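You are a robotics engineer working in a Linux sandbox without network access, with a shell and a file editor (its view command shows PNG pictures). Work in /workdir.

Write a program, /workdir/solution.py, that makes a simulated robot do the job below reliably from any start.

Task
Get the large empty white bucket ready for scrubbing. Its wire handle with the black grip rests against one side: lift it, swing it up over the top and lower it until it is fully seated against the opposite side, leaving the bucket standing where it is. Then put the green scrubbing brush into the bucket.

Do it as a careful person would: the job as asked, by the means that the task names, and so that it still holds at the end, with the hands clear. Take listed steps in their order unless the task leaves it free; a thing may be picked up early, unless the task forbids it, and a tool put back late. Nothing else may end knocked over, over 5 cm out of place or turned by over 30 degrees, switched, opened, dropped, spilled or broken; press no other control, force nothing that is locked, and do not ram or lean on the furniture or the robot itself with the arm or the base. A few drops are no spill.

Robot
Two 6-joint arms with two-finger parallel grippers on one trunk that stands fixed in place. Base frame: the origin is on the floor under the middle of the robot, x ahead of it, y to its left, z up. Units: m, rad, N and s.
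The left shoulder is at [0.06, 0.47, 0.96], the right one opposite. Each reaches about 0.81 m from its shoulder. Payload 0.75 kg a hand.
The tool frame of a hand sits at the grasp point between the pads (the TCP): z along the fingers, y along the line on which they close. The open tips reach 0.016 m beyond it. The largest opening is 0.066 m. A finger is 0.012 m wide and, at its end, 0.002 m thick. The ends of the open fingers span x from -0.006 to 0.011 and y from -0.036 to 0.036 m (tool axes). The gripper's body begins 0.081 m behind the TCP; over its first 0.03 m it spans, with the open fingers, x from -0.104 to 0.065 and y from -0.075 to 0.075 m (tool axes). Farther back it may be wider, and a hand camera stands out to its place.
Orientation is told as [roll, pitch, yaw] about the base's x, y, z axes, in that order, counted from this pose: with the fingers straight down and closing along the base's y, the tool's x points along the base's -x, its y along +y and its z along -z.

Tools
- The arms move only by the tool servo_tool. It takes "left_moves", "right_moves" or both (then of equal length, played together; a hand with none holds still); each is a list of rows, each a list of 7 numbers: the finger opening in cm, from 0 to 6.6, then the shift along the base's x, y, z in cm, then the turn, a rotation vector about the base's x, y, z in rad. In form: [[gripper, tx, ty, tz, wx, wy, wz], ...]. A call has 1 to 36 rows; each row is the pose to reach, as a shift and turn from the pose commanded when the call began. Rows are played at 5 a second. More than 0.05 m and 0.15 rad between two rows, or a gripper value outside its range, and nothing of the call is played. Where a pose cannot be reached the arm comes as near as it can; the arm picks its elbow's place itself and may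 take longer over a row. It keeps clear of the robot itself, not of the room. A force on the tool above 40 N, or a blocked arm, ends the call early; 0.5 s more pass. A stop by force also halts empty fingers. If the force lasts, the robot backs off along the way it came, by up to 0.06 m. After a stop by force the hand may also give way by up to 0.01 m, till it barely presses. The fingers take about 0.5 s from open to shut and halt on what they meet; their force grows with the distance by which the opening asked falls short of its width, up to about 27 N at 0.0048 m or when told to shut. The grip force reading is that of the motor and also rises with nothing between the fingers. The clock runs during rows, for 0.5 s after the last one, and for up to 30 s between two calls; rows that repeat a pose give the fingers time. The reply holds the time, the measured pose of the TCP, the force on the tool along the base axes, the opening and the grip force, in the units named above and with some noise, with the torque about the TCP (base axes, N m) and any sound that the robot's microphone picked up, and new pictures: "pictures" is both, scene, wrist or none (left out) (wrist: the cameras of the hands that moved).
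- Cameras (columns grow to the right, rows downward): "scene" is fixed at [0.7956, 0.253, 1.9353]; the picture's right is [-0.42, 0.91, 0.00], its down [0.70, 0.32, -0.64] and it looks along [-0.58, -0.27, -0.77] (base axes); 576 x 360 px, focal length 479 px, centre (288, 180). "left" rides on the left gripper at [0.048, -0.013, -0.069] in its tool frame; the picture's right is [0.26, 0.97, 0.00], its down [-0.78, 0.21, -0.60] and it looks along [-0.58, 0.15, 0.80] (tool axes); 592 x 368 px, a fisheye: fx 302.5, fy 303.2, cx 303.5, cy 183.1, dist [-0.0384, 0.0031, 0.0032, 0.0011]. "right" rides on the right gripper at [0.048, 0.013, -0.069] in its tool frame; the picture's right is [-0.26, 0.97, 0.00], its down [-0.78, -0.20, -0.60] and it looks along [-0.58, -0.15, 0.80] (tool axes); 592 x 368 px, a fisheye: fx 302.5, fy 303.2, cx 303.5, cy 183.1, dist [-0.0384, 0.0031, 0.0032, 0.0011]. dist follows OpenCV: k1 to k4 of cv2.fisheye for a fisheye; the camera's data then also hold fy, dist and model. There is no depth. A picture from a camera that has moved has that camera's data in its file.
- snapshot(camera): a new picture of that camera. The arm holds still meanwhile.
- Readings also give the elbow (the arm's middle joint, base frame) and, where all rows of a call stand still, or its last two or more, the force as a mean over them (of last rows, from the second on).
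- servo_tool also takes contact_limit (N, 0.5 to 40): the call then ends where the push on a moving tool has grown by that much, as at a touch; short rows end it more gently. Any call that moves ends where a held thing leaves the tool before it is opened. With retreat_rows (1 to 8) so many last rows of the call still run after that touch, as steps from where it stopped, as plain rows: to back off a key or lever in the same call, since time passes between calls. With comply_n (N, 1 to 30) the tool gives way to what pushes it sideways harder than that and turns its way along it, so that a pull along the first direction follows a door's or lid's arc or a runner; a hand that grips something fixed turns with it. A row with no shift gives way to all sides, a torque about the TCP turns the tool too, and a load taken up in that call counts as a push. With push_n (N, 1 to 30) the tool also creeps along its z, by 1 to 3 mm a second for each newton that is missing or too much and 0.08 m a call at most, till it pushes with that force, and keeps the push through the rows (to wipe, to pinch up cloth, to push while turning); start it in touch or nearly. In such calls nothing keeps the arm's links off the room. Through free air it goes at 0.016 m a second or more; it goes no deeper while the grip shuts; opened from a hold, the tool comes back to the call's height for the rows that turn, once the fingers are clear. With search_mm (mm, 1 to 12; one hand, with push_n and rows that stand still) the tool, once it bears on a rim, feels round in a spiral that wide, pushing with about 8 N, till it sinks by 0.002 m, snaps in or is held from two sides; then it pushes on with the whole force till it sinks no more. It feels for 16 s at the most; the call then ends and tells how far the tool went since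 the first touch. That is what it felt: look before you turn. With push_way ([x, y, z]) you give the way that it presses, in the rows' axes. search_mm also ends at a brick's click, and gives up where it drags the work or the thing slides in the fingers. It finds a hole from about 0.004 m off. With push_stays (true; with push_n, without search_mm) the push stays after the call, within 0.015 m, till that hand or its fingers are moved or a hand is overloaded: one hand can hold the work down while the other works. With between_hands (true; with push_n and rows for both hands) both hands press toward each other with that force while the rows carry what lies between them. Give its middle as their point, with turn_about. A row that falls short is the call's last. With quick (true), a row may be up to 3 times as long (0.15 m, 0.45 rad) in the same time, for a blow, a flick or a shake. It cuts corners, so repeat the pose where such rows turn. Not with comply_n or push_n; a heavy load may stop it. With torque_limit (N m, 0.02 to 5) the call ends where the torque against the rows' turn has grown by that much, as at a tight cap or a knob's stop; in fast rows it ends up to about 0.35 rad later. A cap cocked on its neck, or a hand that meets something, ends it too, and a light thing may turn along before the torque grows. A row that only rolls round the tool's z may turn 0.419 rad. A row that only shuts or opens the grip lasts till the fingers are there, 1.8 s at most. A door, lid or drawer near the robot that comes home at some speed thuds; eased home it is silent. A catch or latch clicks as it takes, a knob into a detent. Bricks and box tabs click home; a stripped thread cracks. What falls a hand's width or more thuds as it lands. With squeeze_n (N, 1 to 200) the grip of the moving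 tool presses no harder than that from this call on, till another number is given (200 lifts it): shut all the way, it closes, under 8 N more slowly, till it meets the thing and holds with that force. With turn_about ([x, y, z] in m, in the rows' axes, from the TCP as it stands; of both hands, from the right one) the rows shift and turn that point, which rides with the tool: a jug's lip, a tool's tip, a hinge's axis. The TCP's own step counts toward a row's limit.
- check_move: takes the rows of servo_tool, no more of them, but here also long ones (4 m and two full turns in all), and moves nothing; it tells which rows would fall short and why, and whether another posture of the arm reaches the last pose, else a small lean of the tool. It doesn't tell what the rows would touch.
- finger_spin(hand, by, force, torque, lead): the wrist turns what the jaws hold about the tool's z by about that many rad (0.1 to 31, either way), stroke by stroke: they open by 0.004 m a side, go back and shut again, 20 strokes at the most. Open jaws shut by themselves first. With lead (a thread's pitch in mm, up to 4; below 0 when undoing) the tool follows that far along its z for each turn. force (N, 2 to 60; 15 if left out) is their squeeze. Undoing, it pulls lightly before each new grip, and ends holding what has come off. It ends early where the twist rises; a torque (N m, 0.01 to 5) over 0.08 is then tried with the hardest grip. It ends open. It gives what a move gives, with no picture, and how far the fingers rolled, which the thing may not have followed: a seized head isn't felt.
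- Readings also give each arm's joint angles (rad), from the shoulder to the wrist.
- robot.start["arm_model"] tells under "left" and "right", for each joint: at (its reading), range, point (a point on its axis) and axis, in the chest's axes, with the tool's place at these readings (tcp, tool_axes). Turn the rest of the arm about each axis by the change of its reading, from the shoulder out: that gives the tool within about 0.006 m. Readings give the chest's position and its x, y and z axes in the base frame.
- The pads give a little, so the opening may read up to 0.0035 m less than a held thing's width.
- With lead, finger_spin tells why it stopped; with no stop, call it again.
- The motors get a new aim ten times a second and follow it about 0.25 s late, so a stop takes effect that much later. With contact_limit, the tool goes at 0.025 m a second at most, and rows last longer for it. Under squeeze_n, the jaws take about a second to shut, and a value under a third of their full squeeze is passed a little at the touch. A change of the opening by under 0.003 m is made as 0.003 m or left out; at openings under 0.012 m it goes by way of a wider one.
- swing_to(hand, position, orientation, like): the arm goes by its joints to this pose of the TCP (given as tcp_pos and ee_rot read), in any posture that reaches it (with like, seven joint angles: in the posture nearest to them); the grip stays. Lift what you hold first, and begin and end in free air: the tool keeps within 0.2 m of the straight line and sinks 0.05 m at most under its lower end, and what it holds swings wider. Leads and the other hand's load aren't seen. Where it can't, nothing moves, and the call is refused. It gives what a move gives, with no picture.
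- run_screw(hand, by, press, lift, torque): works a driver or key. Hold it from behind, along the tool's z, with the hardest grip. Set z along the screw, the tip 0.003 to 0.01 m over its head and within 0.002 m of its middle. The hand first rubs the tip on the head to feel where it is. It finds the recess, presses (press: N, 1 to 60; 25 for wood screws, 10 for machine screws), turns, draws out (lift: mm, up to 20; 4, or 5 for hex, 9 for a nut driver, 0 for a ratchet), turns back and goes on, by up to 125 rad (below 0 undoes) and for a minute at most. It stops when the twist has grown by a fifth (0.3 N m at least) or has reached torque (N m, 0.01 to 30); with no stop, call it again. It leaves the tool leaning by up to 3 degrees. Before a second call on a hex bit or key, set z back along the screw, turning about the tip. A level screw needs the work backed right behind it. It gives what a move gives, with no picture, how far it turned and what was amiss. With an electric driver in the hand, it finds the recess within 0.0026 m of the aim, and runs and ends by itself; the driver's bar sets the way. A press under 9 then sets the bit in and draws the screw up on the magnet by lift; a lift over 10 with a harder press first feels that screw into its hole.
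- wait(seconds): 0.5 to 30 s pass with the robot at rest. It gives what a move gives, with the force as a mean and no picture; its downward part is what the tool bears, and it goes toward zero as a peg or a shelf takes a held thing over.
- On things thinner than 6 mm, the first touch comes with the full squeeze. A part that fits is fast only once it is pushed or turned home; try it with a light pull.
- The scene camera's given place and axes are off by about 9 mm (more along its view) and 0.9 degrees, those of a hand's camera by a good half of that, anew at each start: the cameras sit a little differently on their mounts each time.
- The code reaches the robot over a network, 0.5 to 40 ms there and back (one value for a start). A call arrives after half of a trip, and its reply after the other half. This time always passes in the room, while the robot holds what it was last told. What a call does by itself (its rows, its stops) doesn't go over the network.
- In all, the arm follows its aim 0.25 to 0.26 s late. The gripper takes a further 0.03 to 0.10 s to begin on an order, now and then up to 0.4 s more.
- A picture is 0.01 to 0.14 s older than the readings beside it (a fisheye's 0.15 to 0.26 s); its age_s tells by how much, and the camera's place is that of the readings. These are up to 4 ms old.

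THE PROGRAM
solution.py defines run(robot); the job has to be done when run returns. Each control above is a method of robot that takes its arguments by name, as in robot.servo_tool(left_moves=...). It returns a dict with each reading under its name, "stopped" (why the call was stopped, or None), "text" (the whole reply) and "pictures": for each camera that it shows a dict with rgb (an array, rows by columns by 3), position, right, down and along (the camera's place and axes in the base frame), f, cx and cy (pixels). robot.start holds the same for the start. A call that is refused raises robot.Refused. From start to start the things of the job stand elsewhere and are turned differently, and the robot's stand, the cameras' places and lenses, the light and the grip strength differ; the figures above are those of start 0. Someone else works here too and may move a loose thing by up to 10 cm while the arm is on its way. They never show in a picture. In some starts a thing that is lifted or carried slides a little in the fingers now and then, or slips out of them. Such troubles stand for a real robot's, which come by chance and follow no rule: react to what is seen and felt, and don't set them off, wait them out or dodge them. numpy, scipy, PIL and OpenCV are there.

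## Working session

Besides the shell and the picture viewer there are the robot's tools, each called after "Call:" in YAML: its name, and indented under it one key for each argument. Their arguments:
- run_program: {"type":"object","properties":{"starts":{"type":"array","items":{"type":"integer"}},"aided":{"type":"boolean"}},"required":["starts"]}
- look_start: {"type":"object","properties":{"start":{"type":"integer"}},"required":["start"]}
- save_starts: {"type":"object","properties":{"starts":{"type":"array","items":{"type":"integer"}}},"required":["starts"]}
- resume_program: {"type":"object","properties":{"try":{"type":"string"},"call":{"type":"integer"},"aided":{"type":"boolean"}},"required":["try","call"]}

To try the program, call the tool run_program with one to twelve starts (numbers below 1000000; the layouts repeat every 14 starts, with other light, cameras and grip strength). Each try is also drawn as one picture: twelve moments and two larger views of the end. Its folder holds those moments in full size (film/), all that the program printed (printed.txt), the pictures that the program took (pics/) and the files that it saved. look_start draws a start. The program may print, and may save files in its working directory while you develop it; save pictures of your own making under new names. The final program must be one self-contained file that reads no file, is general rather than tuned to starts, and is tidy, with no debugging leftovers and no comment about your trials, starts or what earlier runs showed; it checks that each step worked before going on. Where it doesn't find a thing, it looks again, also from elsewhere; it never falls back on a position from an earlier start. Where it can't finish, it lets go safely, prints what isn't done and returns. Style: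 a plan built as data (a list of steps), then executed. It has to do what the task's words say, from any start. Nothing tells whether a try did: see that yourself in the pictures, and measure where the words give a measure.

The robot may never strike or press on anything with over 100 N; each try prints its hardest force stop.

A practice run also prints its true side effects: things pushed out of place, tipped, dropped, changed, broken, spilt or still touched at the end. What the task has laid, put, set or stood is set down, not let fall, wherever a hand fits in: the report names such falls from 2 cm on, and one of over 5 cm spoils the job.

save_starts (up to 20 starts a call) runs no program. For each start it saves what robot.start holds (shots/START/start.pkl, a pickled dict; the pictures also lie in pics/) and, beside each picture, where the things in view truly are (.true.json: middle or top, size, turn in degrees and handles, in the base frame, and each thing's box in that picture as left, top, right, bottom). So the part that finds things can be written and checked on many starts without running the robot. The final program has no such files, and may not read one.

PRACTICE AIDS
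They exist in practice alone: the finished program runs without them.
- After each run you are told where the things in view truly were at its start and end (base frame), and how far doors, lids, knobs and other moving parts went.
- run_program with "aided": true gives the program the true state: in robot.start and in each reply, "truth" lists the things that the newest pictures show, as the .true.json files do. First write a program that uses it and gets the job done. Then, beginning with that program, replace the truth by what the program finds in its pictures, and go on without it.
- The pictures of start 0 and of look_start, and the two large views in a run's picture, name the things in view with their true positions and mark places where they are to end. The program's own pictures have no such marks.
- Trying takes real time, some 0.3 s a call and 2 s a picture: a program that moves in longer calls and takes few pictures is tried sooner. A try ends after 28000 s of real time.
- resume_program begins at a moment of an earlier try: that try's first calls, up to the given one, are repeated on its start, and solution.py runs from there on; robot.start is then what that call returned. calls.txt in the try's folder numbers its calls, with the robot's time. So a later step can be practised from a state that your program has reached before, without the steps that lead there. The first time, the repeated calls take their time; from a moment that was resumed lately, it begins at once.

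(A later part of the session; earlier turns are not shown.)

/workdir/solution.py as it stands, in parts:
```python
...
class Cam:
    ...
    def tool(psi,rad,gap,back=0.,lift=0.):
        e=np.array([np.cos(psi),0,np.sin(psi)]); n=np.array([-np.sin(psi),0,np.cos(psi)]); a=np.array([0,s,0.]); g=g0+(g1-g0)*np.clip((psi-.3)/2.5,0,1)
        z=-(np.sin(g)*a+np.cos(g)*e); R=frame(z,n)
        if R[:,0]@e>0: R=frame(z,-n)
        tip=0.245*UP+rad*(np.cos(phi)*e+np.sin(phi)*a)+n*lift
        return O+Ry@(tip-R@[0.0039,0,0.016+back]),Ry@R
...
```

```bash
cd /workdir; cat dev/cam0.py dev/edge0.py dev/fit0.py
```

```text
import json
class Cam:
    def __init__(s,pic):
        s.p=np.array(pic['position'],float); R=np.c_[pic['right'],pic['down'],pic['along']]; U,_,V=np.linalg.svd(R); s.R=U@V
        s.f=np.array([pic['f'],pic.get('fy',pic['f'])]); s.c=np.array([pic['cx'],pic['cy']]); s.k=pic.get('dist') if pic.get('model')=='fisheye' else None
        s.rgb=pic.get('rgb')
    def moved(s,d):
        import copy
        o=copy.copy(s); o.p=s.p+d[:3]; o.R=expm(d[3:])@s.R; return o
    def warp(s,t): t2=t*t; k=s.k; return t*(1+t2*(k[0]+t2*(k[1]+t2*(k[2]+t2*k[3]))))
    def pix(s,P):
        X=(P-s.p)@s.R
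        if s.k is None: return X[...,:2]/np.maximum(X[...,2:],1e-6)*s.f+s.c
        r=np.hypot(X[...,0],X[...,1])+1e-12; t=np.arctan2(r,X[...,2])
        return X[...,:2]*(s.warp(t)/r)[...,None]*s.f+s.c
    def ray(s,uv):
        m=(np.asarray(uv,float)-s.c)/s.f
        if s.k is None: d=np.concatenate([m,np.ones_like(m[...,:1])],-1); d/=np.linalg.norm(d,axis=-1,keepdims=True); return d@s.R.T
        r=np.linalg.norm(m,axis=-1)+1e-12; t=r.copy()
        for _ in range(8): t=t-(s.warp(t)-r)
        return np.concatenate([m*(np.sin(t)/r)[...,None],np.cos(t)[...,None]],-1)@s.R.T
def loadpic(f):
    d=json.load(open(f[:-4]+'.json')); d['rgb']=cv2.imread(f)[...,::-1].copy(); return d
def dots(im,uv,col,k=1,r=1):
    for u in uv:
        if abs(u).max()<3000: cv2.circle(im,(int((u[0]+.5)*k*8-4),int((u[1]+.5)*k*8-4)),int(r*8),col,-1,cv2.LINE_AA,3)
def sample(img,uv):
    sh=uv.shape[:-1]; m=uv.reshape(-1,2).astype(np.float32); n=len(m); pad=-n%1024
    m=np.concatenate([m,np.zeros((pad,2),np.float32)]).reshape(-1,1024,2)
    o=cv2.remap(img,m,None,cv2.INTER_LINEAR,borderMode=cv2.BORDER_REPLICATE)
    return o.reshape(-1,*img.shape[2:])[:n].reshape(sh+img.shape[2:])
def loggray(rgb,sig=0.7):
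    return cv2.GaussianBlur(np.log(rgb.astype(np.float32).mean(2)+20),(0,0),sig)
def find_edges(g,uv,n,reach,pol=0,sig=None):
    """offset along n of the best step; pol +1: brighter towards +n"""
    s=np.arange(-reach-1,reach+1.01,0.5); t=np.stack([-n[:,1],n[:,0]],1)
    P=uv[:,None]+s[None,:,None]*n[:,None]
    v=sum(sample(g,P+k*t[:,None]) for k in (-1.5,0,1.5))/3
    d=v[:,2:]-v[:,:-2]; s=s[1:-1]; pol=np.broadcast_to(pol,(len(uv),))[:,None]
    d=np.where(pol==0,abs(d),d*pol)
    peak=(d[:,1:-1]>=d[:,2:])&(d[:,1:-1]>d[:,:-2])&(d[:,1:-1]>0.006)
    w=np.where(peak,np.sqrt(np.clip(d[:,1:-1],0,0.3))*np.exp(-0.5*(s[1:-1]/(sig or reach*0.6))**2),0)
    i=w.argmax(1)+1; k=np.arange(len(uv)); a,b,c=d[k,i-1],d[k,i],d[k,i+1]
    off=s[i]+0.5*np.clip(0.5*(a-c)/np.minimum(a-2*b+c,-1e-9),-1,1)
    return off,np.where(w.max(1)>0,b,0)
def normals(uv,uv2):
    t=uv2-uv; t/=np.linalg.norm(t,axis=-1,keepdims=True)+1e-12; return np.stack([t[...,1],-t[...,0]],-1)
TABLE=0.86
def finger_edges(gap):
    P=[];T=[]
    for s in (-1,1):
        a=np.array([0.0088,s*gap/2,0.016]); b=np.array([-0.001,s*gap/2,0.016])
        d1=np.array([0.207,s*0.418,-1]); d2=np.array([-0.36,s*0.1,-1])
        P+=[a+[0,s*0.0022,0]+np.linspace(0.002,0.022,12)[:,None]*d1,a+(b-a)*np.linspace(.2,.8,8)[:,None],b+np.linspace(0.003,0.035,12)[:,None]*d2]
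        T+=[np.tile(s*d1,(12,1)),np.tile(s*unit(a-b),(8,1)),np.tile(-s*d2,(12,1))]
    return np.vstack(P),np.vstack(T)
def finger_mask(C,gap,shape=(368,592),grow=4):
    m=np.zeros(shape,np.uint8); t=np.linspace(0,1,10)[:,None]
    for s in (-1,1):
        a=np.array([0.0088,s*gap/2,0.016]); b=np.array([-0.001,s*gap/2,0.016])
        top=C.pix(a+[0,s*0.0022,0]+t*0.07*np.array([0.207,s*0.418,-1])); inner=C.pix(b+t*0.08*np.array([-0.36,s*0.1,-1]))
        X=296+s*600
        poly=np.vstack([top[::-1],C.pix(a)[None],inner,[[inner[-1,0],600],[X,600],[X,top[-1,1]]]])
        cv2.fillPoly(m,[poly.round().astype(np.int32)],1)
    yy,xx=np.indices(shape); m[np.hypot(xx-C.c[0],yy-C.c[1])>300]=1
    m=cv2.dilate(m,np.ones((2*grow+1,)*2,np.uint8)); m[:2]=m[-2:]=1; m[:,:2]=m[:,-2:]=1
    return m
def gray(rgb): return cv2.GaussianBlur(np.sqrt(rgb.astype(np.float32)+8)/5,(0,0),0.7)
def profiles(g,uv,n,reach,pol):
    s=np.arange(-reach-1,reach+1.01,0.5); t=np.stack([-n[:,1],n[:,0]],1); P=uv[:,None]+s[None,:,None]*n[:,None]
    v=sum(sample(g,P+k*t[:,None]) for k in (-2,-.7,.7,2))/4
    d=v[:,2:]-v[:,:-2]; s=s[1:-1]; lum=d.mean(-1); mag=np.sqrt((d*d).mean(-1))
    d=np.where(pol[:,None]*lum<0,0.0,mag)
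    a,b,c=d[:,:-2],d[:,1:-1],d[:,2:]
    pk=np.where((b>=a)&(b>c),b,0); pos=s[1:-1]+0.5*np.clip(0.5*(a-c)/np.minimum(a-2*b+c,-1e-9),-1,1)
    K=min(7,pk.shape[1]); i=np.argsort(-pk,1)[:,:K]
    pk=np.take_along_axis(pk,i,1); return np.take_along_axis(pos,i,1),np.clip((pk-0.006)/(pk+0.025),0,1)
def align(views,x0,mean,info,reaches,rng=np.random.default_rng(0),trials=600):
    """views: (gray, mask, contours(x)->(P,T,pol,wt), project(x,P)->uv)"""
    x=x0.copy(); n=len(x)
    for reach in reaches:
        J=[];S=[];Q=[];W=[]
        for g,mask,contours,project in views:
            P,T,pol,wt=contours(x); uv=project(x,P); ij=uv.round().astype(int)
            ok=(ij>=0).all(1)&(ij[:,0]<mask.shape[1])&(ij[:,1]<mask.shape[0]); ok[ok]=mask[ij[ok,1],ij[ok,0]]==0
            P,T,pol,wt,uv=P[ok],T[ok],pol[ok],wt[ok],uv[ok]
            if len(P)<3: continue
            nr=normals(uv,project(x,P+T*1e-4)); s,q=profiles(g,uv,nr,reach,pol)
            q=q*(sample(mask.astype(np.float32),uv[:,None]+s[...,None]*nr[:,None])<0.5)
            J.append(np.stack([((project(x+e*1e-5,P)-uv)*nr).sum(1)/1e-5 for e in np.eye(n)],1)); S.append(s);Q.append(q);W.append(wt)
        if not J: return x,0.0,info
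        J,S,Q,W=map(np.concatenate,(J,S,Q,W)); N=len(J); g0=info@(mean-x)
        def score(D,sig):
            e=(D@J.T)[...,None]-S; L=(Q*np.exp(-0.5*(e/sig)**2)); dd=x+D-mean
            return L.max(-1)@W-0.5*np.einsum('ti,ij,tj->t',dd,info,dd),L
        sig=max(0.8,reach/14); D=np.zeros((1,n))
        if reach>3:
            pr=W*Q.max(1)+1e-9; i=rng.choice(N,(trials,min(n,6)),p=pr/pr.sum()); k=(Q[i]**2*rng.random(Q[i].shape)).argmax(-1)
            A=J[i]/2; b=S[i,k]/2
            D=np.vstack([D,np.linalg.solve(A.transpose(0,2,1)@A+info,((A*b[...,None]).sum(1)+g0)[...,None])[...,0]])
            D=D[np.r_[0,np.argsort(-score(D.astype(np.float32),sig*2)[0])[:24]]]
        for sg in (sig*2.5,sig*2,sig*1.5,sig*1.2,sig,sig,sig):
            L=score(D,sg)[1]; k=L.argmax(-1); w=L.max(-1)*W/sg**2; t=S[np.arange(N),k]
            H=np.einsum('tn,ni,nj->tij',w,J,J,optimize=True)+info; D=np.linalg.solve(H,((w*t)@J+g0)[...,None])[...,0]
        sc,L=score(D,sig); b=sc.argmax(); x=x+D[b]
    return x,L[b].max(-1)@W/W.sum(),H[b]
def toolcam(pic,h):
    C=Cam(pic); C.p=CAMP[h].copy(); C.R=CAMR[h].copy(); return C
def calibrate(h,pics):
    C=toolcam(pics[0][0],h); info=np.zeros((6,6)); info[:3,:3]=C.R@np.diag(np.array([.0032,.0032,.008])**-2)@C.R.T; info[3:,3:]=np.eye(3)/0.005**2
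    V=[(gray(p['rgb']),np.zeros((368,592),np.uint8),lambda x,gap=gap:(*finger_edges(gap),np.ones(64),np.ones(64)),lambda x,P:C.moved(x).pix(P)) for p,gap in pics]
    x,q,_=align(V,np.zeros(6),np.zeros(6),info,(36,16,6,3)); return C.moved(x),q
def wristcam(pic,h,cal):
    C=Cam(pic); R=C.R@CAMR[h].T; p=C.p-R@CAMP[h]; C.p=p+R@cal.p; C.R=R@cal.R; C.tcp=p; C.tool=R; return C
NAMES='Ro th Rl zl A w pw rb rt Rg Lg g0 g1 Ra Rr Rq rw zg el'.split()
B0=dict(Ro=.1398,th=.0032,Rl=.1402,zl=.2576,A=.0103,w=.448,pw=1.24,rb=.1038,rt=.1345,Rg=.146,Lg=.042,g0=.0102,g1=.0086,Ra=.1471,Rr=.1472,Rq=-.0007,rw=.0017,zg=0.245,el=0.0)
def hidden(P,c,b,shrink=0.002):
    d=c-P; L=np.linalg.norm(d,axis=1,keepdims=True); X=P[:,None]+(d/L)[:,None]*np.minimum(np.geomspace(0.004,0.32,28),L)[...,None]
    z=X[...,2]; r=np.where(z>b['zl'],b['Ro'],b['rb']+(b['rt']-b['rb'])*z/0.25)
    return ((np.hypot(X[...,0],X[...,1])<r-shrink)&(z>0)&(z<0.265-shrink)).any(1)
def ingrip(P,c,b,psi):
    G=np.array([np.cos(psi)*b['Rg'],0,b['zg']+np.sin(psi)*b['Rg']]); d=c-P; t=((G-P)[:,::2]*d[:,::2]).sum(1)/(d[:,::2]**2).sum(1); X=P+d*t[:,None]-G
    return (t>0)&(np.hypot(X[:,0],X[:,2])<b['g0']+0.001)&(abs(X[:,1])<b['Lg']+.003)
def bucket_parts(c,b,psi=-0.052):
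    out={}; az=np.linspace(-np.pi,np.pi,120,endpoint=False)+0.01; er=np.c_[np.cos(az),np.sin(az),0*az]; et=np.c_[-np.sin(az),np.cos(az),0*az]
    def rad(az): return b['A']*np.clip(1-abs(az%(2*np.pi)-np.pi)/b['w'],1e-9,1)**b['pw']+b['el']*np.cos(2*az)
    T=et+er*((rad(az+.01)-rad(az-.01))/.02/b['Ro'])[:,None]
    near=(er@c>b['Ro']); P=er*(rad(az)+b['Ro']-b['th']*(near&(c[2]>0.265)))[:,None]+0.265*UP
    out['rim_out']=(P,T,~hidden(P,c,b))
    P=er*(rad(az)+b['Rl'])[:,None]+b['zl']*UP; out['rim_in']=(P,T,near)
    z=np.linspace(0.015,0.2,14); r=b['rb']+(b['rt']-b['rb'])*z/0.25; sl=(b['rt']-b['rb'])/0.25
    da=np.arccos(np.clip((b['rb']+sl*c[2])/np.hypot(c[0],c[1]),-1,1)); P=[];T=[]
    for s in(-1,1):
        a=np.arctan2(c[1],c[0])+s*da; e=np.array([np.cos(a),np.sin(a),0]); P.append(r[:,None]*e+z[:,None]*UP); T.append(np.tile(e*sl+UP,(14,1)))
    P=np.vstack(P); out['wall']=(P,np.vstack(T),~hidden(P,c,b)&(da>0.2)&~ingrip(P,c,b,psi))
    P=er[::3]*b['rb']; out['foot']=(P,et[::3],~hidden(P,c,b,0.001))
    e=np.array([np.cos(psi),0,np.sin(psi)]); ay=np.array([0,1.,0]); G=e*b['Rg']+UP*b['zg']; y=np.linspace(-.9,.9,12)
    n=unit(np.cross(c-G,ay)); r=b['g0']+(b['g1']-b['g0'])*y*y
    P=np.vstack([G+y[:,None]*b['Lg']*ay+s*r[:,None]*n for s in(1,-1)]); out['grip']=(P,np.vstack([np.tile(-s*ay,(12,1)) for s in(1,-1)]),~hidden(P,c,b,0))
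    m=np.cross(ay,n); P=[];T=[]
    for s in(1,-1):
        E=G+s*b['Lg']*ay; f=-np.sign((c-E)@ay*s)*np.sign((c-E)@m)*-1; t=np.linspace(-1,1,6)[:,None]
        f=-f; P.append(E+b['g1']*(np.sin(t)*n+f*np.cos(t)*m)); T.append(np.cos(t)*n-f*np.sin(t)*m)
    P=np.vstack(P); out['ends']=(P,np.vstack(T),~hidden(P,c,b,0))
    t=np.r_[np.linspace(0.42,1.4,20),-np.linspace(0.42,1.4,20)][:,None]
    Wc=UP*b['zg']+(e*b['Rr']*np.cos(t)+ay*b['Ra']*np.sin(t))*(1+b['Rq']/.15*np.sin(2*t)**2); T=-e*b['Rr']*np.sin(t)+ay*b['Ra']*np.cos(t); T/=np.linalg.norm(T,axis=1,keepdims=True)
    n=np.cross(T,c-Wc); n/=np.linalg.norm(n,axis=1,keepdims=True); P=np.vstack([Wc+b['rw']*n,Wc-b['rw']*n]); out['wire']=(P,np.vstack([T,T]),~hidden(P,c,b,0))
    return out
WT=dict(rim_out=1,rim_in=.6,wall=1,foot=.7,grip=1.5,ends=1.5,wire=.5)
def bucket_contours(c,b,psi=-0.052):
    o=bucket_parts(c,b,psi); P=np.vstack([p[v] for p,t,v in o.values()])
    return P,np.vstack([t[v] for p,t,v in o.values()]),np.zeros(len(P)),np.concatenate([np.full(v.sum(),WT[k]) for k,(p,t,v) in o.items()])
def local(C,xy,yaw):
    import copy
    o=copy.copy(C); R=rz(yaw); o.p=R.T@(C.p-np.r_[xy,TABLE]); o.R=R.T@C.R; return o
```

```bash
cd /workdir; cat dev/e2.py dev/kin0.py dev/sheet.py dev/zoom.py; cat shots/0/pics/000_scene.true.json; ls shots/0 shots/0/pics; python3 -c "
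import pickle
s=pickle.load(open('shots/0/start.pkl','rb'))
print(s['text'])
print(s.keys())
"
```

```text
def run(robot):
    np.set_printoptions(suppress=True,linewidth=200)
    A=Arms(robot); b=truth(robot.start,'bucket'); xy=np.array(b['centre'][:2]); yaw=np.radians(b['yaw']-90); Ry=rz(yaw); O=np.r_[xy,TABLE]
    h,s,phi,g0,g1='left',-1,.7,1.0,.7
    cal,q=calibrate(h,[(robot.start['pictures'][h],0.066)]); print('cal',q)
    st=dict(dp=np.zeros(3),x=np.zeros(6),dR=np.eye(3))
    def tool(psi,rad,gap,back=0.,lift=0.):
        e=np.array([np.cos(psi),0,np.sin(psi)]); n=np.array([-np.sin(psi),0,np.cos(psi)]); a=np.array([0,s,0.]); g=g0+(g1-g0)*np.clip((psi-.3)/2.5,0,1)
        z=-(np.sin(g)*a+np.cos(g)*e); R=frame(z,n)
        if R[:,0]@e>0: R=frame(z,-n)
        tip=0.245*UP+rad*(np.cos(phi)*e+np.sin(phi)*a)+n*lift
        return O+Ry@(tip-R@[0.0039,0,0.016+back]),Ry@R
    def look(tag,psi=-.052,wide=False):
        pic=A.shot(h,tag); W=wristcam(pic,h,cal); C=local(W,xy,yaw); gap=A.r[h+'_finger_gap']
        sig=np.array([.008]*3+[.03]*3+[.15]) if wide else np.array([.004]*3+[.015]*3+[.15])
        m=np.r_[st['x'],psi]
        def proj(x,P): return C.moved(x[:6]).pix(P)
        x,q,H=align([(gray(C.rgb),finger_mask(cal,gap),lambda x:bucket_contours(C.moved(x[:6]).p,B0,np.radians(90-truth(A.r,'bucket handle')['now'])),proj)],m,m,np.diag(sig**-2),(30,20,12,6,3),trials=1000)
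        st['x']=x[:6]; dR=Ry@expm(x[3:6])@Ry.T; tcp=W.p+Ry@x[:3]+dR@(W.tcp-W.p); st['dp']=tcp-W.tcp; st['dR']=dR
        tips=np.array([Ry.T@(tcp+dR@W.tool@np.array([xx,y*gap/2,.016])-O) for y in (1,-1) for xx in(-.001,.0088)]); tips=tips[np.argsort(tips[:,2])]
        print(tag,'q %.2f'%q,'dp',(st['dp']*1000).round(1),'rot',np.degrees(x[3:6]).round(1),'low r',(np.hypot(*tips[:2,:2].T)*1000).round(1),'z',(tips[[0,2],2]*1000).round(1),'| handle',truth(A.r,'bucket handle')['now'],truth(A.r,'bucket')['centre'],truth(A.r,'bucket')['yaw'],truth(A.r,'bucket')['tilt'])
    def go(p,R,n=3,**kw):
        pr=p-st['dp']; Rr=st['dR'].T@R
        for i in range(n):
            pm,Rm=pose(h,A.r); e=pr-pm
            if i and np.linalg.norm(e)<0.001: break
            A.line(h,A.cmd[h][0]+e,Rr@Rm.T@A.cmd[h][1],step=.01,turn=.08,**kw)
            print('    err',((pose(h,A.r)[0]-pr)*1000).round(1),'lag',((pose(h,A.r)[0]-A.cmd[h][0])*1000).round(1),A.r[h+'_contact_force'])
    p,R=tool(-.052,.143,0,back=.07,lift=.03); q=[q for q in ik(h,p,R) if q[4]>0][0]; print(q)
    A.swing(h,q); look('far',wide=True)
    go(*tool(-.052,.143,0,back=.025),n=1); look('near')
    go(*tool(-.052,.1445,0),grip=3.0); look('at')
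    go(*tool(-.052,.1445,0)); look('at2')
    for psi in (.1,.2,.3,.45):
        go(*tool(psi,.1445,0),n=1); look('psi%.2f'%psi)
    go(*tool(.7,.135,0),n=1); look('psi.7')
    go(*tool(.7,.135,0),n=1,grip=6.6); look('opened')
    go(*tool(.7,.135,0),n=1,grip=2.0); look('closed')
    for psi in (1.,1.3,1.6,1.9,2.2,2.5):
        go(*tool(psi,.13,0),n=1); look('psi%.2f'%psi)
    go(*tool(2.7,.138,0),n=1,grip=3.0); look('2.7')
    go(*tool(2.7,.1445,0)); look('2.7')
    for psi in (2.85,3.,3.1,3.2):
        go(*tool(psi,.1445,0),n=1); look('psi%.2f'%psi)
    go(*tool(3.2,.1445,0,back=.05),n=1,grip=6.6); look('out')
    A.save()
def vrz(a): c,s,o=np.cos(a),np.sin(a),0*a; return np.stack([c,-s,o,s,c,o,o,o,o+1],-1).reshape(*np.shape(a),3,3)
def vry(a): c,s,o=np.cos(a),np.sin(a),0*a; return np.stack([c,o,s,o,o+1,o,-s,o,c],-1).reshape(*np.shape(a),3,3)
def vik(h,p,R,s):
    W=p-R[...,2]*L3-shoulder(h); D=np.linalg.norm(W,axis=-1); Dc=np.clip(D,0.05,L1+L2-1e-4)
    q0=np.arctan2(W[...,1],W[...,0]); lean=np.arctan2(np.hypot(W[...,0],W[...,1]),W[...,2])
    q1=lean-np.arccos((L1*L1+Dc*Dc-L2*L2)/(2*L1*Dc))-BEND
    q2=np.pi-np.arccos((L1*L1+L2*L2-Dc*Dc)/(2*L1*L2))+BEND
    M=np.swapaxes(vrz(q0)@vry(q1+q2),-1,-2)@R
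    return np.stack([q0,q1,q2,np.arctan2(s*M[...,1,2],s*M[...,0,2]),s*np.arccos(np.clip(M[...,2,2],-1,1)),np.arctan2(s*M[...,2,1],-s*M[...,2,0])],-1),D
LAY=[]
for s in range(14):
    T={t['name']:t for t in json.load(open(f'shots/{s}/pics/000_scene.true.json'))['things']}
    LAY.append((np.array(T['bucket']['centre'][:2]),np.radians(T['bucket']['yaw']-90),np.array(T['scrubbing brush']['centre'][:2]),np.radians(T['scrubbing brush']['yaw'])))
import cv2,sys,numpy as np,glob,os
def sheet(ims,out='dev/c.png',cols=3,scale=1.0):
    h=max(i.shape[0] for i in ims); w=max(i.shape[1] for i in ims)
    ims=[cv2.copyMakeBorder(i,0,h-i.shape[0],0,w-i.shape[1],0) for i in ims]
    while len(ims)%cols: ims.append(np.zeros_like(ims[0]))
    S=np.vstack([np.hstack(ims[i:i+cols]) for i in range(0,len(ims),cols)])
    if scale!=1: S=cv2.resize(S,None,fx=scale,fy=scale,interpolation=cv2.INTER_AREA if scale<1 else cv2.INTER_CUBIC)
    cv2.imwrite(out,S)
if __name__=='__main__':
    cols=int(sys.argv[1]); sc=float(sys.argv[2]); ims=[]
    for f in sys.argv[3:]:
        im=cv2.imread(f); cv2.putText(im,os.path.basename(f)[:-4],(5,20),0,0.6,(0,0,255),2); ims.append(im)
    sheet(ims,cols=cols,scale=sc)
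import cv2,sys,numpy as np,os
sys.path.insert(0,'dev'); from sheet import sheet
def zoom(f,cx,cy,w,h,k,gamma=1.0,grid=True):
    im=cv2.imread(f) if isinstance(f,str) else f
    M=np.array([[k,0,w/2-k*cx],[0,k,h/2-k*cy]],float)
    c=cv2.warpAffine(im,M,(w,h),flags=cv2.INTER_CUBIC)
    c=(255*(c/255.)**gamma).astype(np.uint8)
    if grid:
        for x in range(0,600,20):
            X=int(k*(x-cx)+w/2)
            if 0<X<w: cv2.line(c,(X,0),(X,6),(0,255,255)); cv2.putText(c,str(x),(X-10,18),0,0.35,(0,255,255))
        for y in range(0,380,20):
            Y=int(k*(y-cy)+h/2)
            if 0<Y<h: cv2.line(c,(0,Y),(6,Y),(0,255,255)); cv2.putText(c,str(y),(8,Y+4),0,0.35,(0,255,255))
    return c
{"time_s": 0.0, "things": [{"name": "bucket handle", "centre": [0.325, -0.165, 1.098], "handles": [[0.312, -0.164, 1.097]], "moves": "turns", "axis": [-0.04, -1.0, 0.0], "pivot": [0.458, -0.17, 1.105], "now": 93.0, "shut_open": [93.0, -93.0], "box": [199, 202, 250, 295]}, {"name": "scrubbing brush", "centre": [0.365, 0.089, 0.902], "size": [0.163, 0.063, 0.084], "yaw": -65.0, "tilt": 0, "foot_top_z": [0.86, 0.944], "handles": [[0.361, 0.098, 0.935]], "box": [275, 306, 346, 336]}, {"name": "bucket", "centre": [0.458, -0.17, 0.992], "size": [0.28, 0.276, 0.265], "yaw": -92.0, "tilt": 0, "foot_top_z": [0.86, 1.125], "box": [100, 201, 246, 359]}, {"name": "wooden spoon", "centre": [0.481, 0.48, 0.868], "size": [0.299, 0.048, 0.016], "yaw": 88.0, "tilt": 0, "foot_top_z": [0.86, 0.876], "handles": [[0.478, 0.421, 0.866]]}]}shots/0:
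pics
start.pkl

shots/0/pics:
000_left.json
000_left.png
000_left.true.json
000_right.json
000_right.png
000_right.true.json
000_scene.json
000_scene.png
000_scene.true.json
time: 0.0
left_tcp_pos: [0.3005, 0.4702, 1.1581]
left_ee_rot: [-0.002, 0.007, -0.002]
left_contact_force: [0.0, 0.8, -0.3]
left_ft_torque: [0.03, -0.07, -0.03]
left_finger_gap: 0.066
left_grip_force: 0.1
left_joint angles: [-0.002, -0.337, 0.0, 1.585, 0.002, 1.901, -0.003]
left_elbow: [0.0171, 0.4701, 1.2629]
right_tcp_pos: [0.3006, -0.4696, 1.1584]
right_ee_rot: [0.002, 0.005, 0.0]
right_contact_force: [0.6, 0.0, -0.1]
right_ft_torque: [-0.01, 0.04, -0.02]
right_finger_gap: 0.066
right_grip_force: 0.2
right_joint angles: [0.002, -0.337, 0.0, 1.583, 0.002, 1.901, 0.0]
right_elbow: [0.017, -0.47, 1.2632]
chest position: [0.0001, 0.0, 0.9601]
chest axes: [[1.0, 0.0, 0.0], [0.0, 1.0, 0.0], [0.0, 0.0, 1.0]]
dict_keys(['stopped', 'text', 'time', 'left_tcp_pos', 'left_ee_rot', 'left_contact_force', 'left_ft_torque', 'left_finger_gap', 'left_grip_force', 'left_joint angles', 'left_elbow', 'right_tcp_pos', 'right_ee_rot', 'right_contact_force', 'right_ft_torque', 'right_finger_gap', 'right_grip_force', 'right_joint angles', 'right_elbow', 'chest position', 'chest axes', 'pictures', 'arm_model'])
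```

View /workdir/start0/pics/000_scene.png

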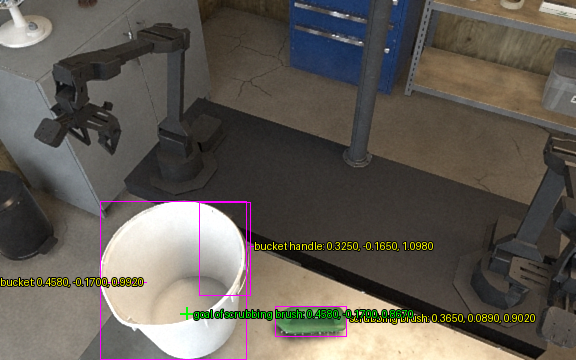

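```bash
cd /workdir; ls runs/004_start0 runs/004_start0/pics | head -80; python3 dev/sheet.py 3 1.0 runs/004_start0/pics/{043,046,048,051,054}_left.png shots/2/pics/000_left.png
```

```text
runs/004_start0:
calls.txt
film
film.png
log.pkl
pics
printed.txt
solution.py

runs/004_start0/pics:
000_left.json
000_left.png
000_right.json
000_right.png
000_scene.json
000_scene.png
002_right.json
002_right.png
004_right.json
004_right.png
007_right.json
007_right.png
009_right.json
009_right.png
012_right.json
012_right.png
014_right.json
014_right.png
020_right.json
020_right.png
022_right.json
022_right.png
024_right.json
024_right.png
028_right.json
028_right.png
032_right.json
032_right.png
034_right.json
034_right.png
038_right.json
038_right.png
043_left.json
043_left.png
046_left.json
046_left.png
048_left.json
048_left.png
051_left.json
051_left.png
054_left.json
054_left.png
```

View /workdir/dev/c.png

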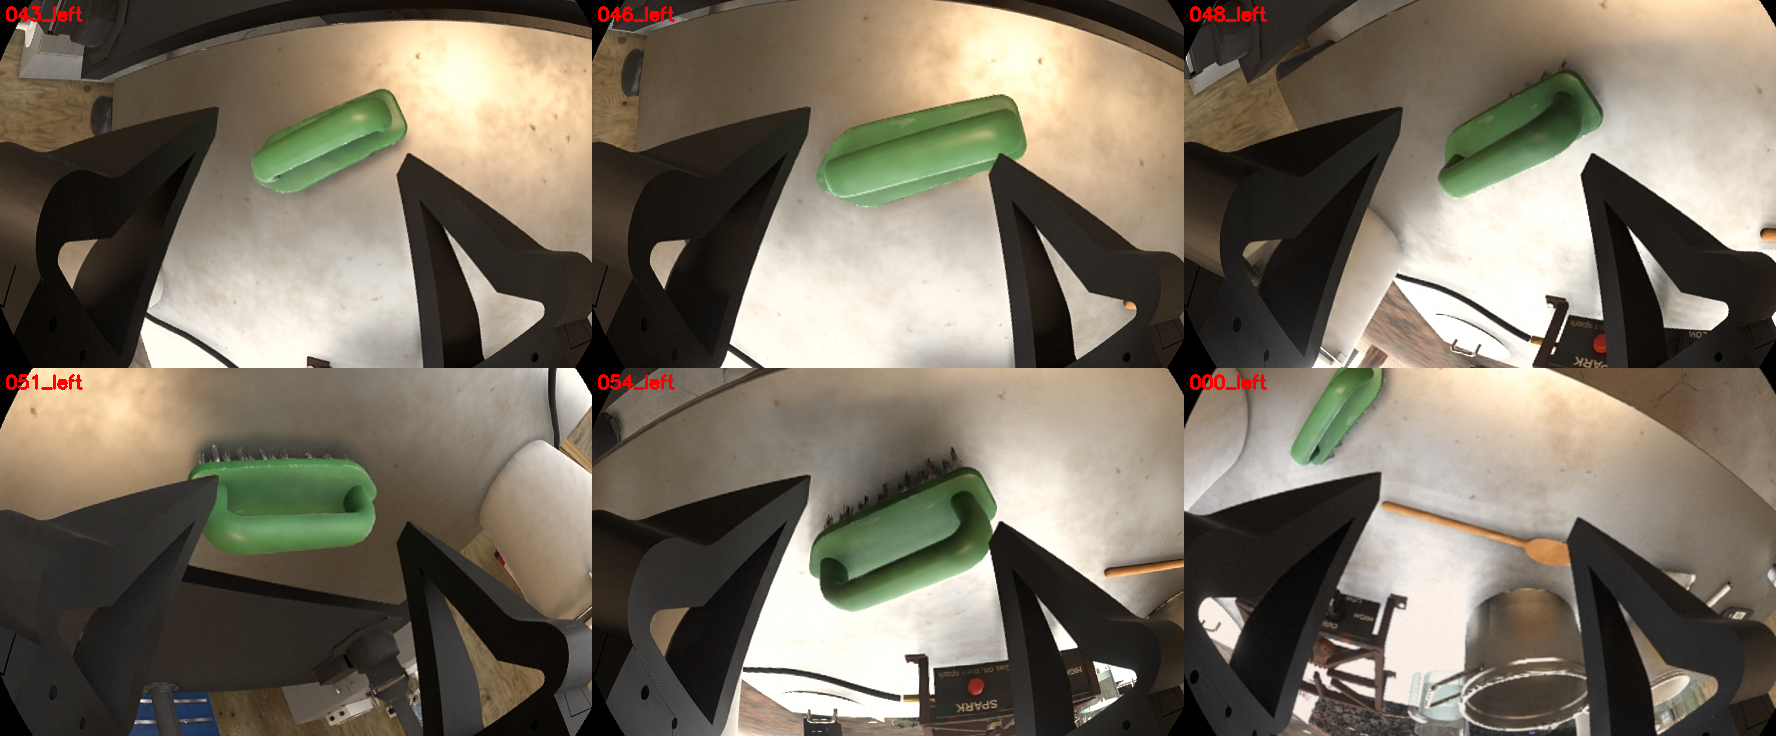

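```bash
cd /workdir; python3 -c "
import json,glob,collections,numpy as np
D=collections.defaultdict(dict)
for s in range(42):
    for f in glob.glob(f'shots/{s}/pics/*.true.json'):
        for t in json.load(open(f))['things']:
            D[t['name']][s%14]=t
for n,d in D.items():
    if n in('bucket','scrubbing brush','bucket handle'): continue
    print(n)
    for s,t in sorted(d.items()): print('  ',s,{k:v for k,v in t.items() if k not in('name','box','tilt','handles')})
" | cut -c1-170 | head -90; cat runs/009_start13/calls.txt | head; python3 dev/sheet.py 3 1.0 shots/{2,3,4,5,6,7,8,9,10}/pics/000_scene.png
```

```text
wooden spoon
   0 {'centre': [0.481, 0.48, 0.868], 'size': [0.299, 0.048, 0.016], 'yaw': 88.0, 'foot_top_z': [0.86, 0.876]}
   1 {'centre': [0.545, 0.426, 0.868], 'size': [0.299, 0.048, 0.016], 'yaw': 88.0, 'foot_top_z': [0.86, 0.876]}
   2 {'centre': [0.472, 0.53, 0.868], 'size': [0.299, 0.048, 0.016], 'yaw': 88.0, 'foot_top_z': [0.86, 0.876]}
   3 {'centre': [0.56, 0.58, 0.868], 'size': [0.299, 0.048, 0.016], 'yaw': 88.0, 'foot_top_z': [0.86, 0.876]}
   5 {'centre': [0.545, 0.539, 0.868], 'size': [0.299, 0.048, 0.016], 'yaw': 88.0, 'foot_top_z': [0.86, 0.876]}
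   6 {'centre': [0.469, 0.63, 0.868], 'size': [0.299, 0.048, 0.016], 'yaw': 88.0, 'foot_top_z': [0.86, 0.876]}
   7 {'centre': [0.516, 0.58, 0.868], 'size': [0.299, 0.048, 0.016], 'yaw': 88.0, 'foot_top_z': [0.86, 0.876]}
   8 {'centre': [0.49, 0.53, 0.868], 'size': [0.299, 0.048, 0.016], 'yaw': 88.0, 'foot_top_z': [0.86, 0.876]}
   9 {'centre': [0.55, 0.58, 0.868], 'size': [0.299, 0.048, 0.016], 'yaw': 88.0, 'foot_top_z': [0.86, 0.876]}
   10 {'centre': [0.452, 0.63, 0.868], 'size': [0.299, 0.048, 0.016], 'yaw': 88.0, 'foot_top_z': [0.86, 0.876]}
   11 {'centre': [0.505, 0.58, 0.868], 'size': [0.299, 0.048, 0.016], 'yaw': 88.0, 'foot_top_z': [0.86, 0.876]}
   12 {'centre': [0.542, 0.53, 0.868], 'size': [0.299, 0.048, 0.016], 'yaw': 88.0, 'foot_top_z': [0.86, 0.876]}
   13 {'centre': [0.545, 0.589, 0.868], 'size': [0.299, 0.048, 0.016], 'yaw': 88.0, 'foot_top_z': [0.86, 0.876]}
bench burner knob
   0 {'centre': [0.632, 0.278, 0.923], 'moves': 'turns', 'axis': [-1.0, 0.0, 0.0], 'pivot': [0.644, 0.278, 0.923], 'now': 0.0, 'shut_open': [0.0, 160.0]}
   1 {'centre': [0.632, 0.278, 0.923], 'moves': 'turns', 'axis': [-1.0, 0.0, 0.0], 'pivot': [0.644, 0.278, 0.923], 'now': 0.0, 'shut_open': [0.0, 160.0]}
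   2 {'centre': [0.632, 0.328, 0.923], 'moves': 'turns', 'axis': [-1.0, 0.0, 0.0], 'pivot': [0.644, 0.328, 0.923], 'now': 0.0, 'shut_open': [0.0, 160.0]}
   5 {'centre': [0.632, 0.378, 0.923], 'moves': 'turns', 'axis': [-1.0, 0.0, 0.0], 'pivot': [0.644, 0.378, 0.923], 'now': 0.0, 'shut_open': [0.0, 160.0]}
   6 {'centre': [0.632, 0.428, 0.923], 'moves': 'turns', 'axis': [-1.0, 0.0, 0.0], 'pivot': [0.644, 0.428, 0.923], 'now': 0.0, 'shut_open': [0.0, 160.0]}
   7 {'centre': [0.632, 0.378, 0.923], 'moves': 'turns', 'axis': [-1.0, 0.0, 0.0], 'pivot': [0.644, 0.378, 0.923], 'now': 0.0, 'shut_open': [0.0, 160.0]}
   10 {'centre': [0.632, 0.428, 0.923], 'moves': 'turns', 'axis': [-1.0, 0.0, 0.0], 'pivot': [0.644, 0.428, 0.923], 'now': 0.0, 'shut_open': [0.0, 160.0]}
   11 {'centre': [0.632, 0.378, 0.923], 'moves': 'turns', 'axis': [-1.0, 0.0, 0.0], 'pivot': [0.644, 0.378, 0.923], 'now': 0.0, 'shut_open': [0.0, 160.0]}
   13 {'centre': [0.632, 0.428, 0.923], 'moves': 'turns', 'axis': [-1.0, 0.0, 0.0], 'pivot': [0.644, 0.428, 0.923], 'now': 0.0, 'shut_open': [0.0, 160.0]}
bench burner spark button
   6 {'centre': [0.634, 0.32, 0.923], 'moves': 'slides', 'axis': [1.0, 0.0, 0.0], 'now': -0.0, 'shut_open': [0.0, 0.006]}
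   10 {'centre': [0.634, 0.32, 0.923], 'moves': 'slides', 'axis': [1.0, 0.0, 0.0], 'now': -0.0, 'shut_open': [0.0, 0.006]}
   13 {'centre': [0.634, 0.32, 0.923], 'moves': 'slides', 'axis': [1.0, 0.0, 0.0], 'now': -0.0, 'shut_open': [0.0, 0.006]}
1 2.5 s swing_to
2 2.5 s snapshot
3 4.7 s servo_tool
4 4.7 s snapshot
5 6.1 s servo_tool
6 7.0 s servo_tool
7 7.9 s servo_tool
8 7.9 s snapshot
9 8.9 s servo_tool
10 9.8 s servo_tool
```

View /workdir/dev/c.png

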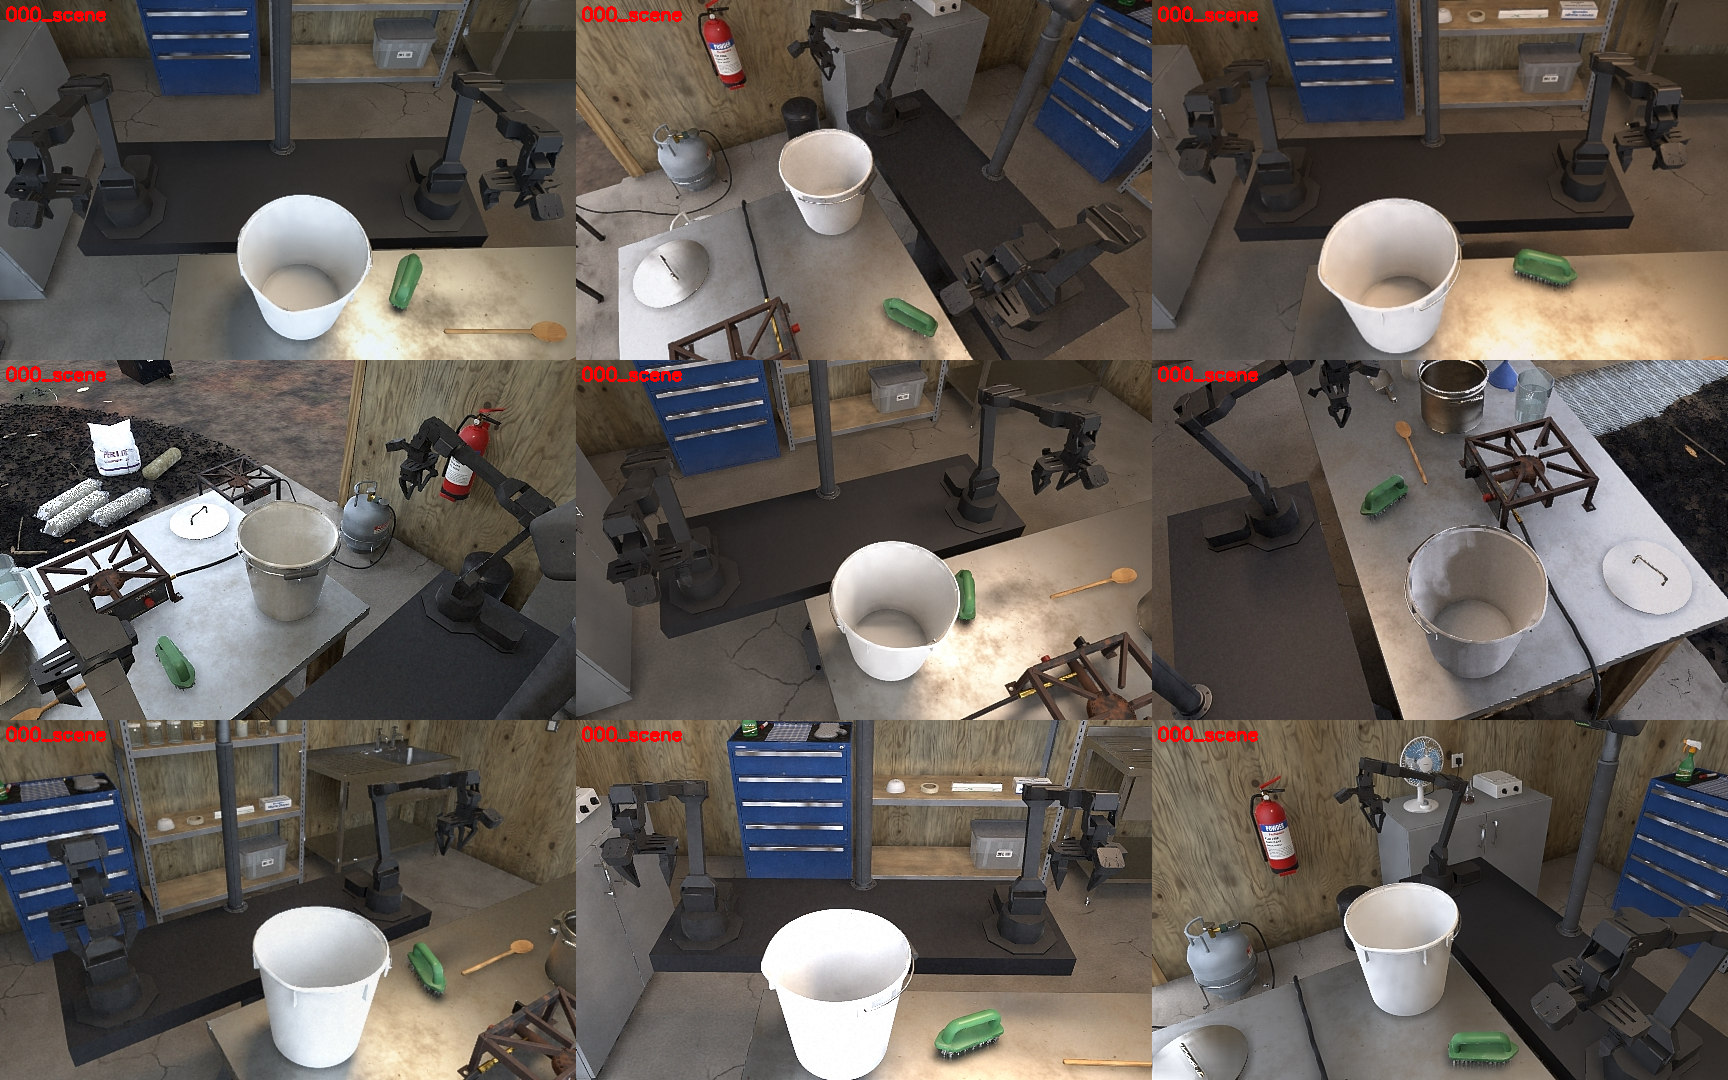

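```bash
mkdir -p /workdir/src; cd /workdir; cat > src/a_kin.py <<'EOF'
import copy
from dataclasses import dataclass

import cv2
import numpy as np
from scipy.spatial.transform import Rotation

# ----------------------------------------------------------------------------
# Geometry helpers
# ----------------------------------------------------------------------------
X, Y, Z = np.eye(3)


def unit(v):
    v = np.asarray(v, float)
    return v / (np.linalg.norm(v, axis=-1, keepdims=True) + 1e-12)


def norm(v):
    return np.linalg.norm(v, axis=-1)


def wrap(angle):
    return (angle + np.pi) % (2 * np.pi) - np.pi


def turn(axis, angle):
    """Rotation matrices about base axis 0, 1 or 2, for any array of angles."""
    angle = np.asarray(angle, float)
    i, j = (axis + 1) % 3, (axis + 2) % 3
    m = np.zeros(angle.shape + (3, 3))
    m[..., axis, axis] = 1
    m[..., i, i] = m[..., j, j] = np.cos(angle)
    m[..., j, i] = np.sin(angle)
    m[..., i, j] = -m[..., j, i]
    return m


def from_rotvec(w):
    return cv2.Rodrigues(np.array(w, float))[0]


def to_rotvec(m):
    return Rotation.from_matrix(m).as_rotvec()


def frame(z, y):
    """Axes with the given z, and y as near to the given one as can be."""
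    z = unit(z)
    y = unit(y - z * np.sum(z * y, -1, keepdims=True))
    y, z = np.broadcast_arrays(y, z)
    return np.stack([np.cross(y, z), y, z], -1)


def apply(axes, v):
    return np.einsum('...ij,...j->...i', axes, v)


# ----------------------------------------------------------------------------
# The arms: kinematics and shape
# ----------------------------------------------------------------------------
SHOULDER = {'left': np.array([0.06, 0.47, 0.96]), 'right': np.array([0.06, -0.47, 0.96])}
READING_SIGN = {'left': np.array([-1, 1, 1, -1, 1, -1]), 'right': np.ones(6)}
OTHER = {'left': 'right', 'right': 'left'}
UPPER_ARM, FOREARM, HAND, ELBOW_BEND = 0.30585, 0.3, 0.2, 0.19595
JOINT_LOW = np.array([-3.054, -1.815, 0.035, -3.054, -1.8326, -3.054])
JOINT_HIGH = np.array([3.054, 1.2217, 3.1067, 3.054, 2.199, 3.054])
FINGERS_DOWN = np.diag([-1.0, 1.0, -1.0])
FINGERTIP = np.array([0.0039, 0.0, 0.016])
OPEN = 0.066


def forward(hand, q):
    """TCP, tool axes, elbow and wrist for joint angles (..., 6)."""
    q = np.moveaxis(np.asarray(q, float), -1, 0)
    base = turn(2, q[0])
    elbow = SHOULDER[hand] + (base @ turn(1, q[1] + ELBOW_BEND))[..., 2] * UPPER_ARM
    axes = base @ turn(1, q[1] + q[2])
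    wrist = elbow + axes[..., 2] * FOREARM
    axes = axes @ turn(2, q[3]) @ turn(1, q[4]) @ turn(2, q[5])
    return wrist + axes[..., 2] * HAND, axes, elbow, wrist


def inverse(hand, tcp, axes, flip):
    """Joint angles for tool poses (flip: sign of the wrist's bend), and how far they are from any limit."""
    w = tcp - axes[..., 2] * HAND - SHOULDER[hand]
    d = np.clip(norm(w), 0.05, UPPER_ARM + FOREARM - 1e-5)
    q0 = np.arctan2(w[..., 1], w[..., 0])
    q1 = (np.arctan2(norm(w[..., :2]), w[..., 2]) - ELBOW_BEND
          - np.arccos((UPPER_ARM ** 2 + d ** 2 - FOREARM ** 2) / (2 * UPPER_ARM * d)))
    bend = np.pi - np.arccos((UPPER_ARM ** 2 + FOREARM ** 2 - d ** 2) / (2 * UPPER_ARM * FOREARM))
    m = np.swapaxes(turn(2, q0) @ turn(1, q1 + bend + ELBOW_BEND), -1, -2) @ axes
    q = np.stack([q0, q1, bend + ELBOW_BEND,
                  np.arctan2(flip * m[..., 1, 2], flip * m[..., 0, 2]),
                  flip * np.arccos(np.clip(m[..., 2, 2], -1, 1)),
                  np.arctan2(flip * m[..., 2, 1], -flip * m[..., 2, 0])], -1)
    room = np.minimum(q - JOINT_LOW, JOINT_HIGH - q).min(-1)
    return q, np.minimum.reduce([room, bend - 0.2, abs(q[..., 4]) - 0.15, 3 * (norm(w[..., :2]) - 0.07)])


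def hand_spheres(hand, gap):
    """Spheres (x, y, z, radius) in tool axes that cover the hand."""
    side = np.sign(SHOULDER[hand][1])
    body = [[0.002, y, -0.088, 0.024] for y in (-0.058, -0.03, 0, 0.03, 0.058)]
    body += [[0.054, -0.013 * side, -0.077, 0.016], [0.04, -0.013 * side, -0.1, 0.018],
             [-0.078, 0, -0.112, 0.03], [-0.04, 0, -0.112, 0.02],
             [0, 0, -0.12, 0.032], [0, 0, -0.16, 0.03], [0, 0, -0.2, 0.034]]
    for s in (-1, 1):
        body += [[0, s * (gap / 2 + 0.016), -0.05, 0.024], [0.002, s * (gap / 2 + 0.009), -0.015, 0.013],
                 [0.004, s * (gap / 2 + 0.003), 0.009, 0.007]]
    return np.array(body)


def arm_spheres(hand, q, tool):
    """Centres (..., n, 3) and radii (n) of the spheres that cover the arm and the given tool spheres."""
    tcp, axes, elbow, wrist = forward(hand, q)
    along = np.linspace(0, 1, 9)[:-1, None]
    fore = elbow[..., None, :] + (wrist - elbow)[..., None, :] * along
    upper = SHOULDER[hand] + (elbow - SHOULDER[hand])[..., None, :] * along[3::2]
    held = tcp[..., None, :] + tool[:, :3] @ np.swapaxes(axes, -1, -2)
    return np.concatenate([upper, fore, held], -2), np.r_[[0.05] * 3, 0.045, 0.04, [0.031] * 6, tool[:, 3]]
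EOF
cat > dev/e3.py <<'EOF'
import pickle
def run(robot):
    log=[]
    for h,qs in (('left',[[0.2,-.3,1.6,0,1.0,0],[0.2,0.0,1.3,1.2,1.2,1.],[0.2,.5,.7,1.6,1.3,-1.],[.2,-.7,1.9,1.6,1.5,0.]]),('right',[[-0.2,-.3,1.6,0,1.0,0],[-0.2,.4,.8,-1.6,1.3,1.]])):
        for q in qs:
            q=np.array(q); p,R=forward(h,q)[:2]
            r=robot.swing_to(hand=h,position=p.tolist(),orientation=Rotation.from_matrix(R@FINGERS_DOWN).as_euler('xyz').tolist(),like=np.insert(q*READING_SIGN[h],2,0).tolist())
            log.append((h,q,r)); 
            seq=np.r_[0,np.arange(1,9),np.arange(7,-9,-1),np.arange(-7,1),12,0,-12,0,4,-4,4]*0.005
            for d in seq:
                p1,R1=forward(h,q+d)[:2]
                row=[6.6,*((p1-p)*100),*to_rotvec(R1@R.T)]; p,R=p1,R1
                r=robot.servo_tool(**{h+'_moves':[[float(v) for v in row]]}); log.append((h,q+d,r))
    pickle.dump(log,open('log.pkl','wb'))
EOF
cat src/a_kin.py dev/e3.py > solution.py; python3 -c "
exec(open('solution.py').read())
for q in [[0.2,-.3,1.6,0,1.0,0],[0.2,0.0,1.3,1.2,1.2,1.],[0.2,.5,.7,1.6,1.3,-1.],[.2,-.7,1.9,1.6,1.5,0.]]:
    p,R,E,W=forward('left',q); print(p,inverse('left',p,R,1))
"
```

```text
[0.45834041 0.5507476  1.21119031] (array([ 2.00000000e-01, -3.00000000e-01,  1.60000000e+00,  2.75186187e-17,
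        1.00000000e+00, -3.30932622e-17]), np.float64(0.5619034641993648))
[0.45329717 0.72699831 1.29454789] (array([ 2.00000000e-01, -2.22044605e-16,  1.30000000e+00,  1.20000000e+00,
        1.20000000e+00,  1.00000000e+00]), np.float64(0.8358479229484002))
[0.5348164  0.76279738 1.3280611 ] (array([ 0.2,  0.5,  0.7,  1.6,  1.3, -1. ]), np.float64(0.30405000000000076))
[0.16050142 0.69384243 1.34707571] (array([ 2.00000000e-01, -7.00000000e-01,  1.90000000e+00,  1.60000000e+00,
        1.50000000e+00,  6.16171648e-16]), np.float64(0.18568072622633006))
```

Call:
run_program:
  starts: [2]
  aided: true

```text
start 2: the program crashed; ended at 25 s after 35 calls; force stops 0; side effects: none; picture: runs/010_start2/film.png
truly, at the start (base frame, m): bucket handle middle [0.245, 0.069, 1.098], turned to 93.0 degrees (shut 93.0, open -93.0); scrubbing brush middle [0.336, 0.31, 0.902], turned 152.0 degrees; bucket middle [0.372, 0.032, 0.992], turned -106.0 degrees; wooden spoon middle [0.472, 0.53, 0.868], turned 88.0 degrees; bench burner knob middle [0.632, 0.328, 0.923], turned to 0.0 degrees (shut 0.0, open 160.0)
truly, at the end (base frame, m): bucket handle middle [0.245, 0.069, 1.098], turned to 93.0 degrees (shut 93.0, open -93.0); scrubbing brush middle [0.336, 0.31, 0.902], turned 152.0 degrees; bucket middle [0.372, 0.032, 0.992], turned -106.0 degrees; wooden spoon middle [0.472, 0.53, 0.868], turned 88.0 degrees; small stock pot middle [0.657, 0.66, 0.951], turned -90.0 degrees; bench burner knob middle [0.632, 0.328, 0.923], turned to 0.0 degrees (shut 0.0, open 160.0)
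truly, parts that move: bucket handle turns from 93 (shut) to -93 (open) degrees: 93 at the start, 93 to 93 on the way, 93 at the end; bench burner knob turns from 0 (shut) to 160 (open) degrees: 0 at the start, 0 to 0 on the way, 0 at the end
Traceback (most recent call last):
  File "solution.py", line 134, in run
    r=robot.servo_tool(**{h+'_moves':[[float(v) for v in row]]}); log.append((h,q+d,r))
Refused: row 1 steps farther than a row can; nothing moved
```

```bash
cd /workdir; sed -i 's/12,0,-12,0,4,-4,4/8,16,8,0,-8,0,4,-4,4/' dev/e3.py; cat src/a_kin.py dev/e3.py > solution.py
```

```text
(no output)
```

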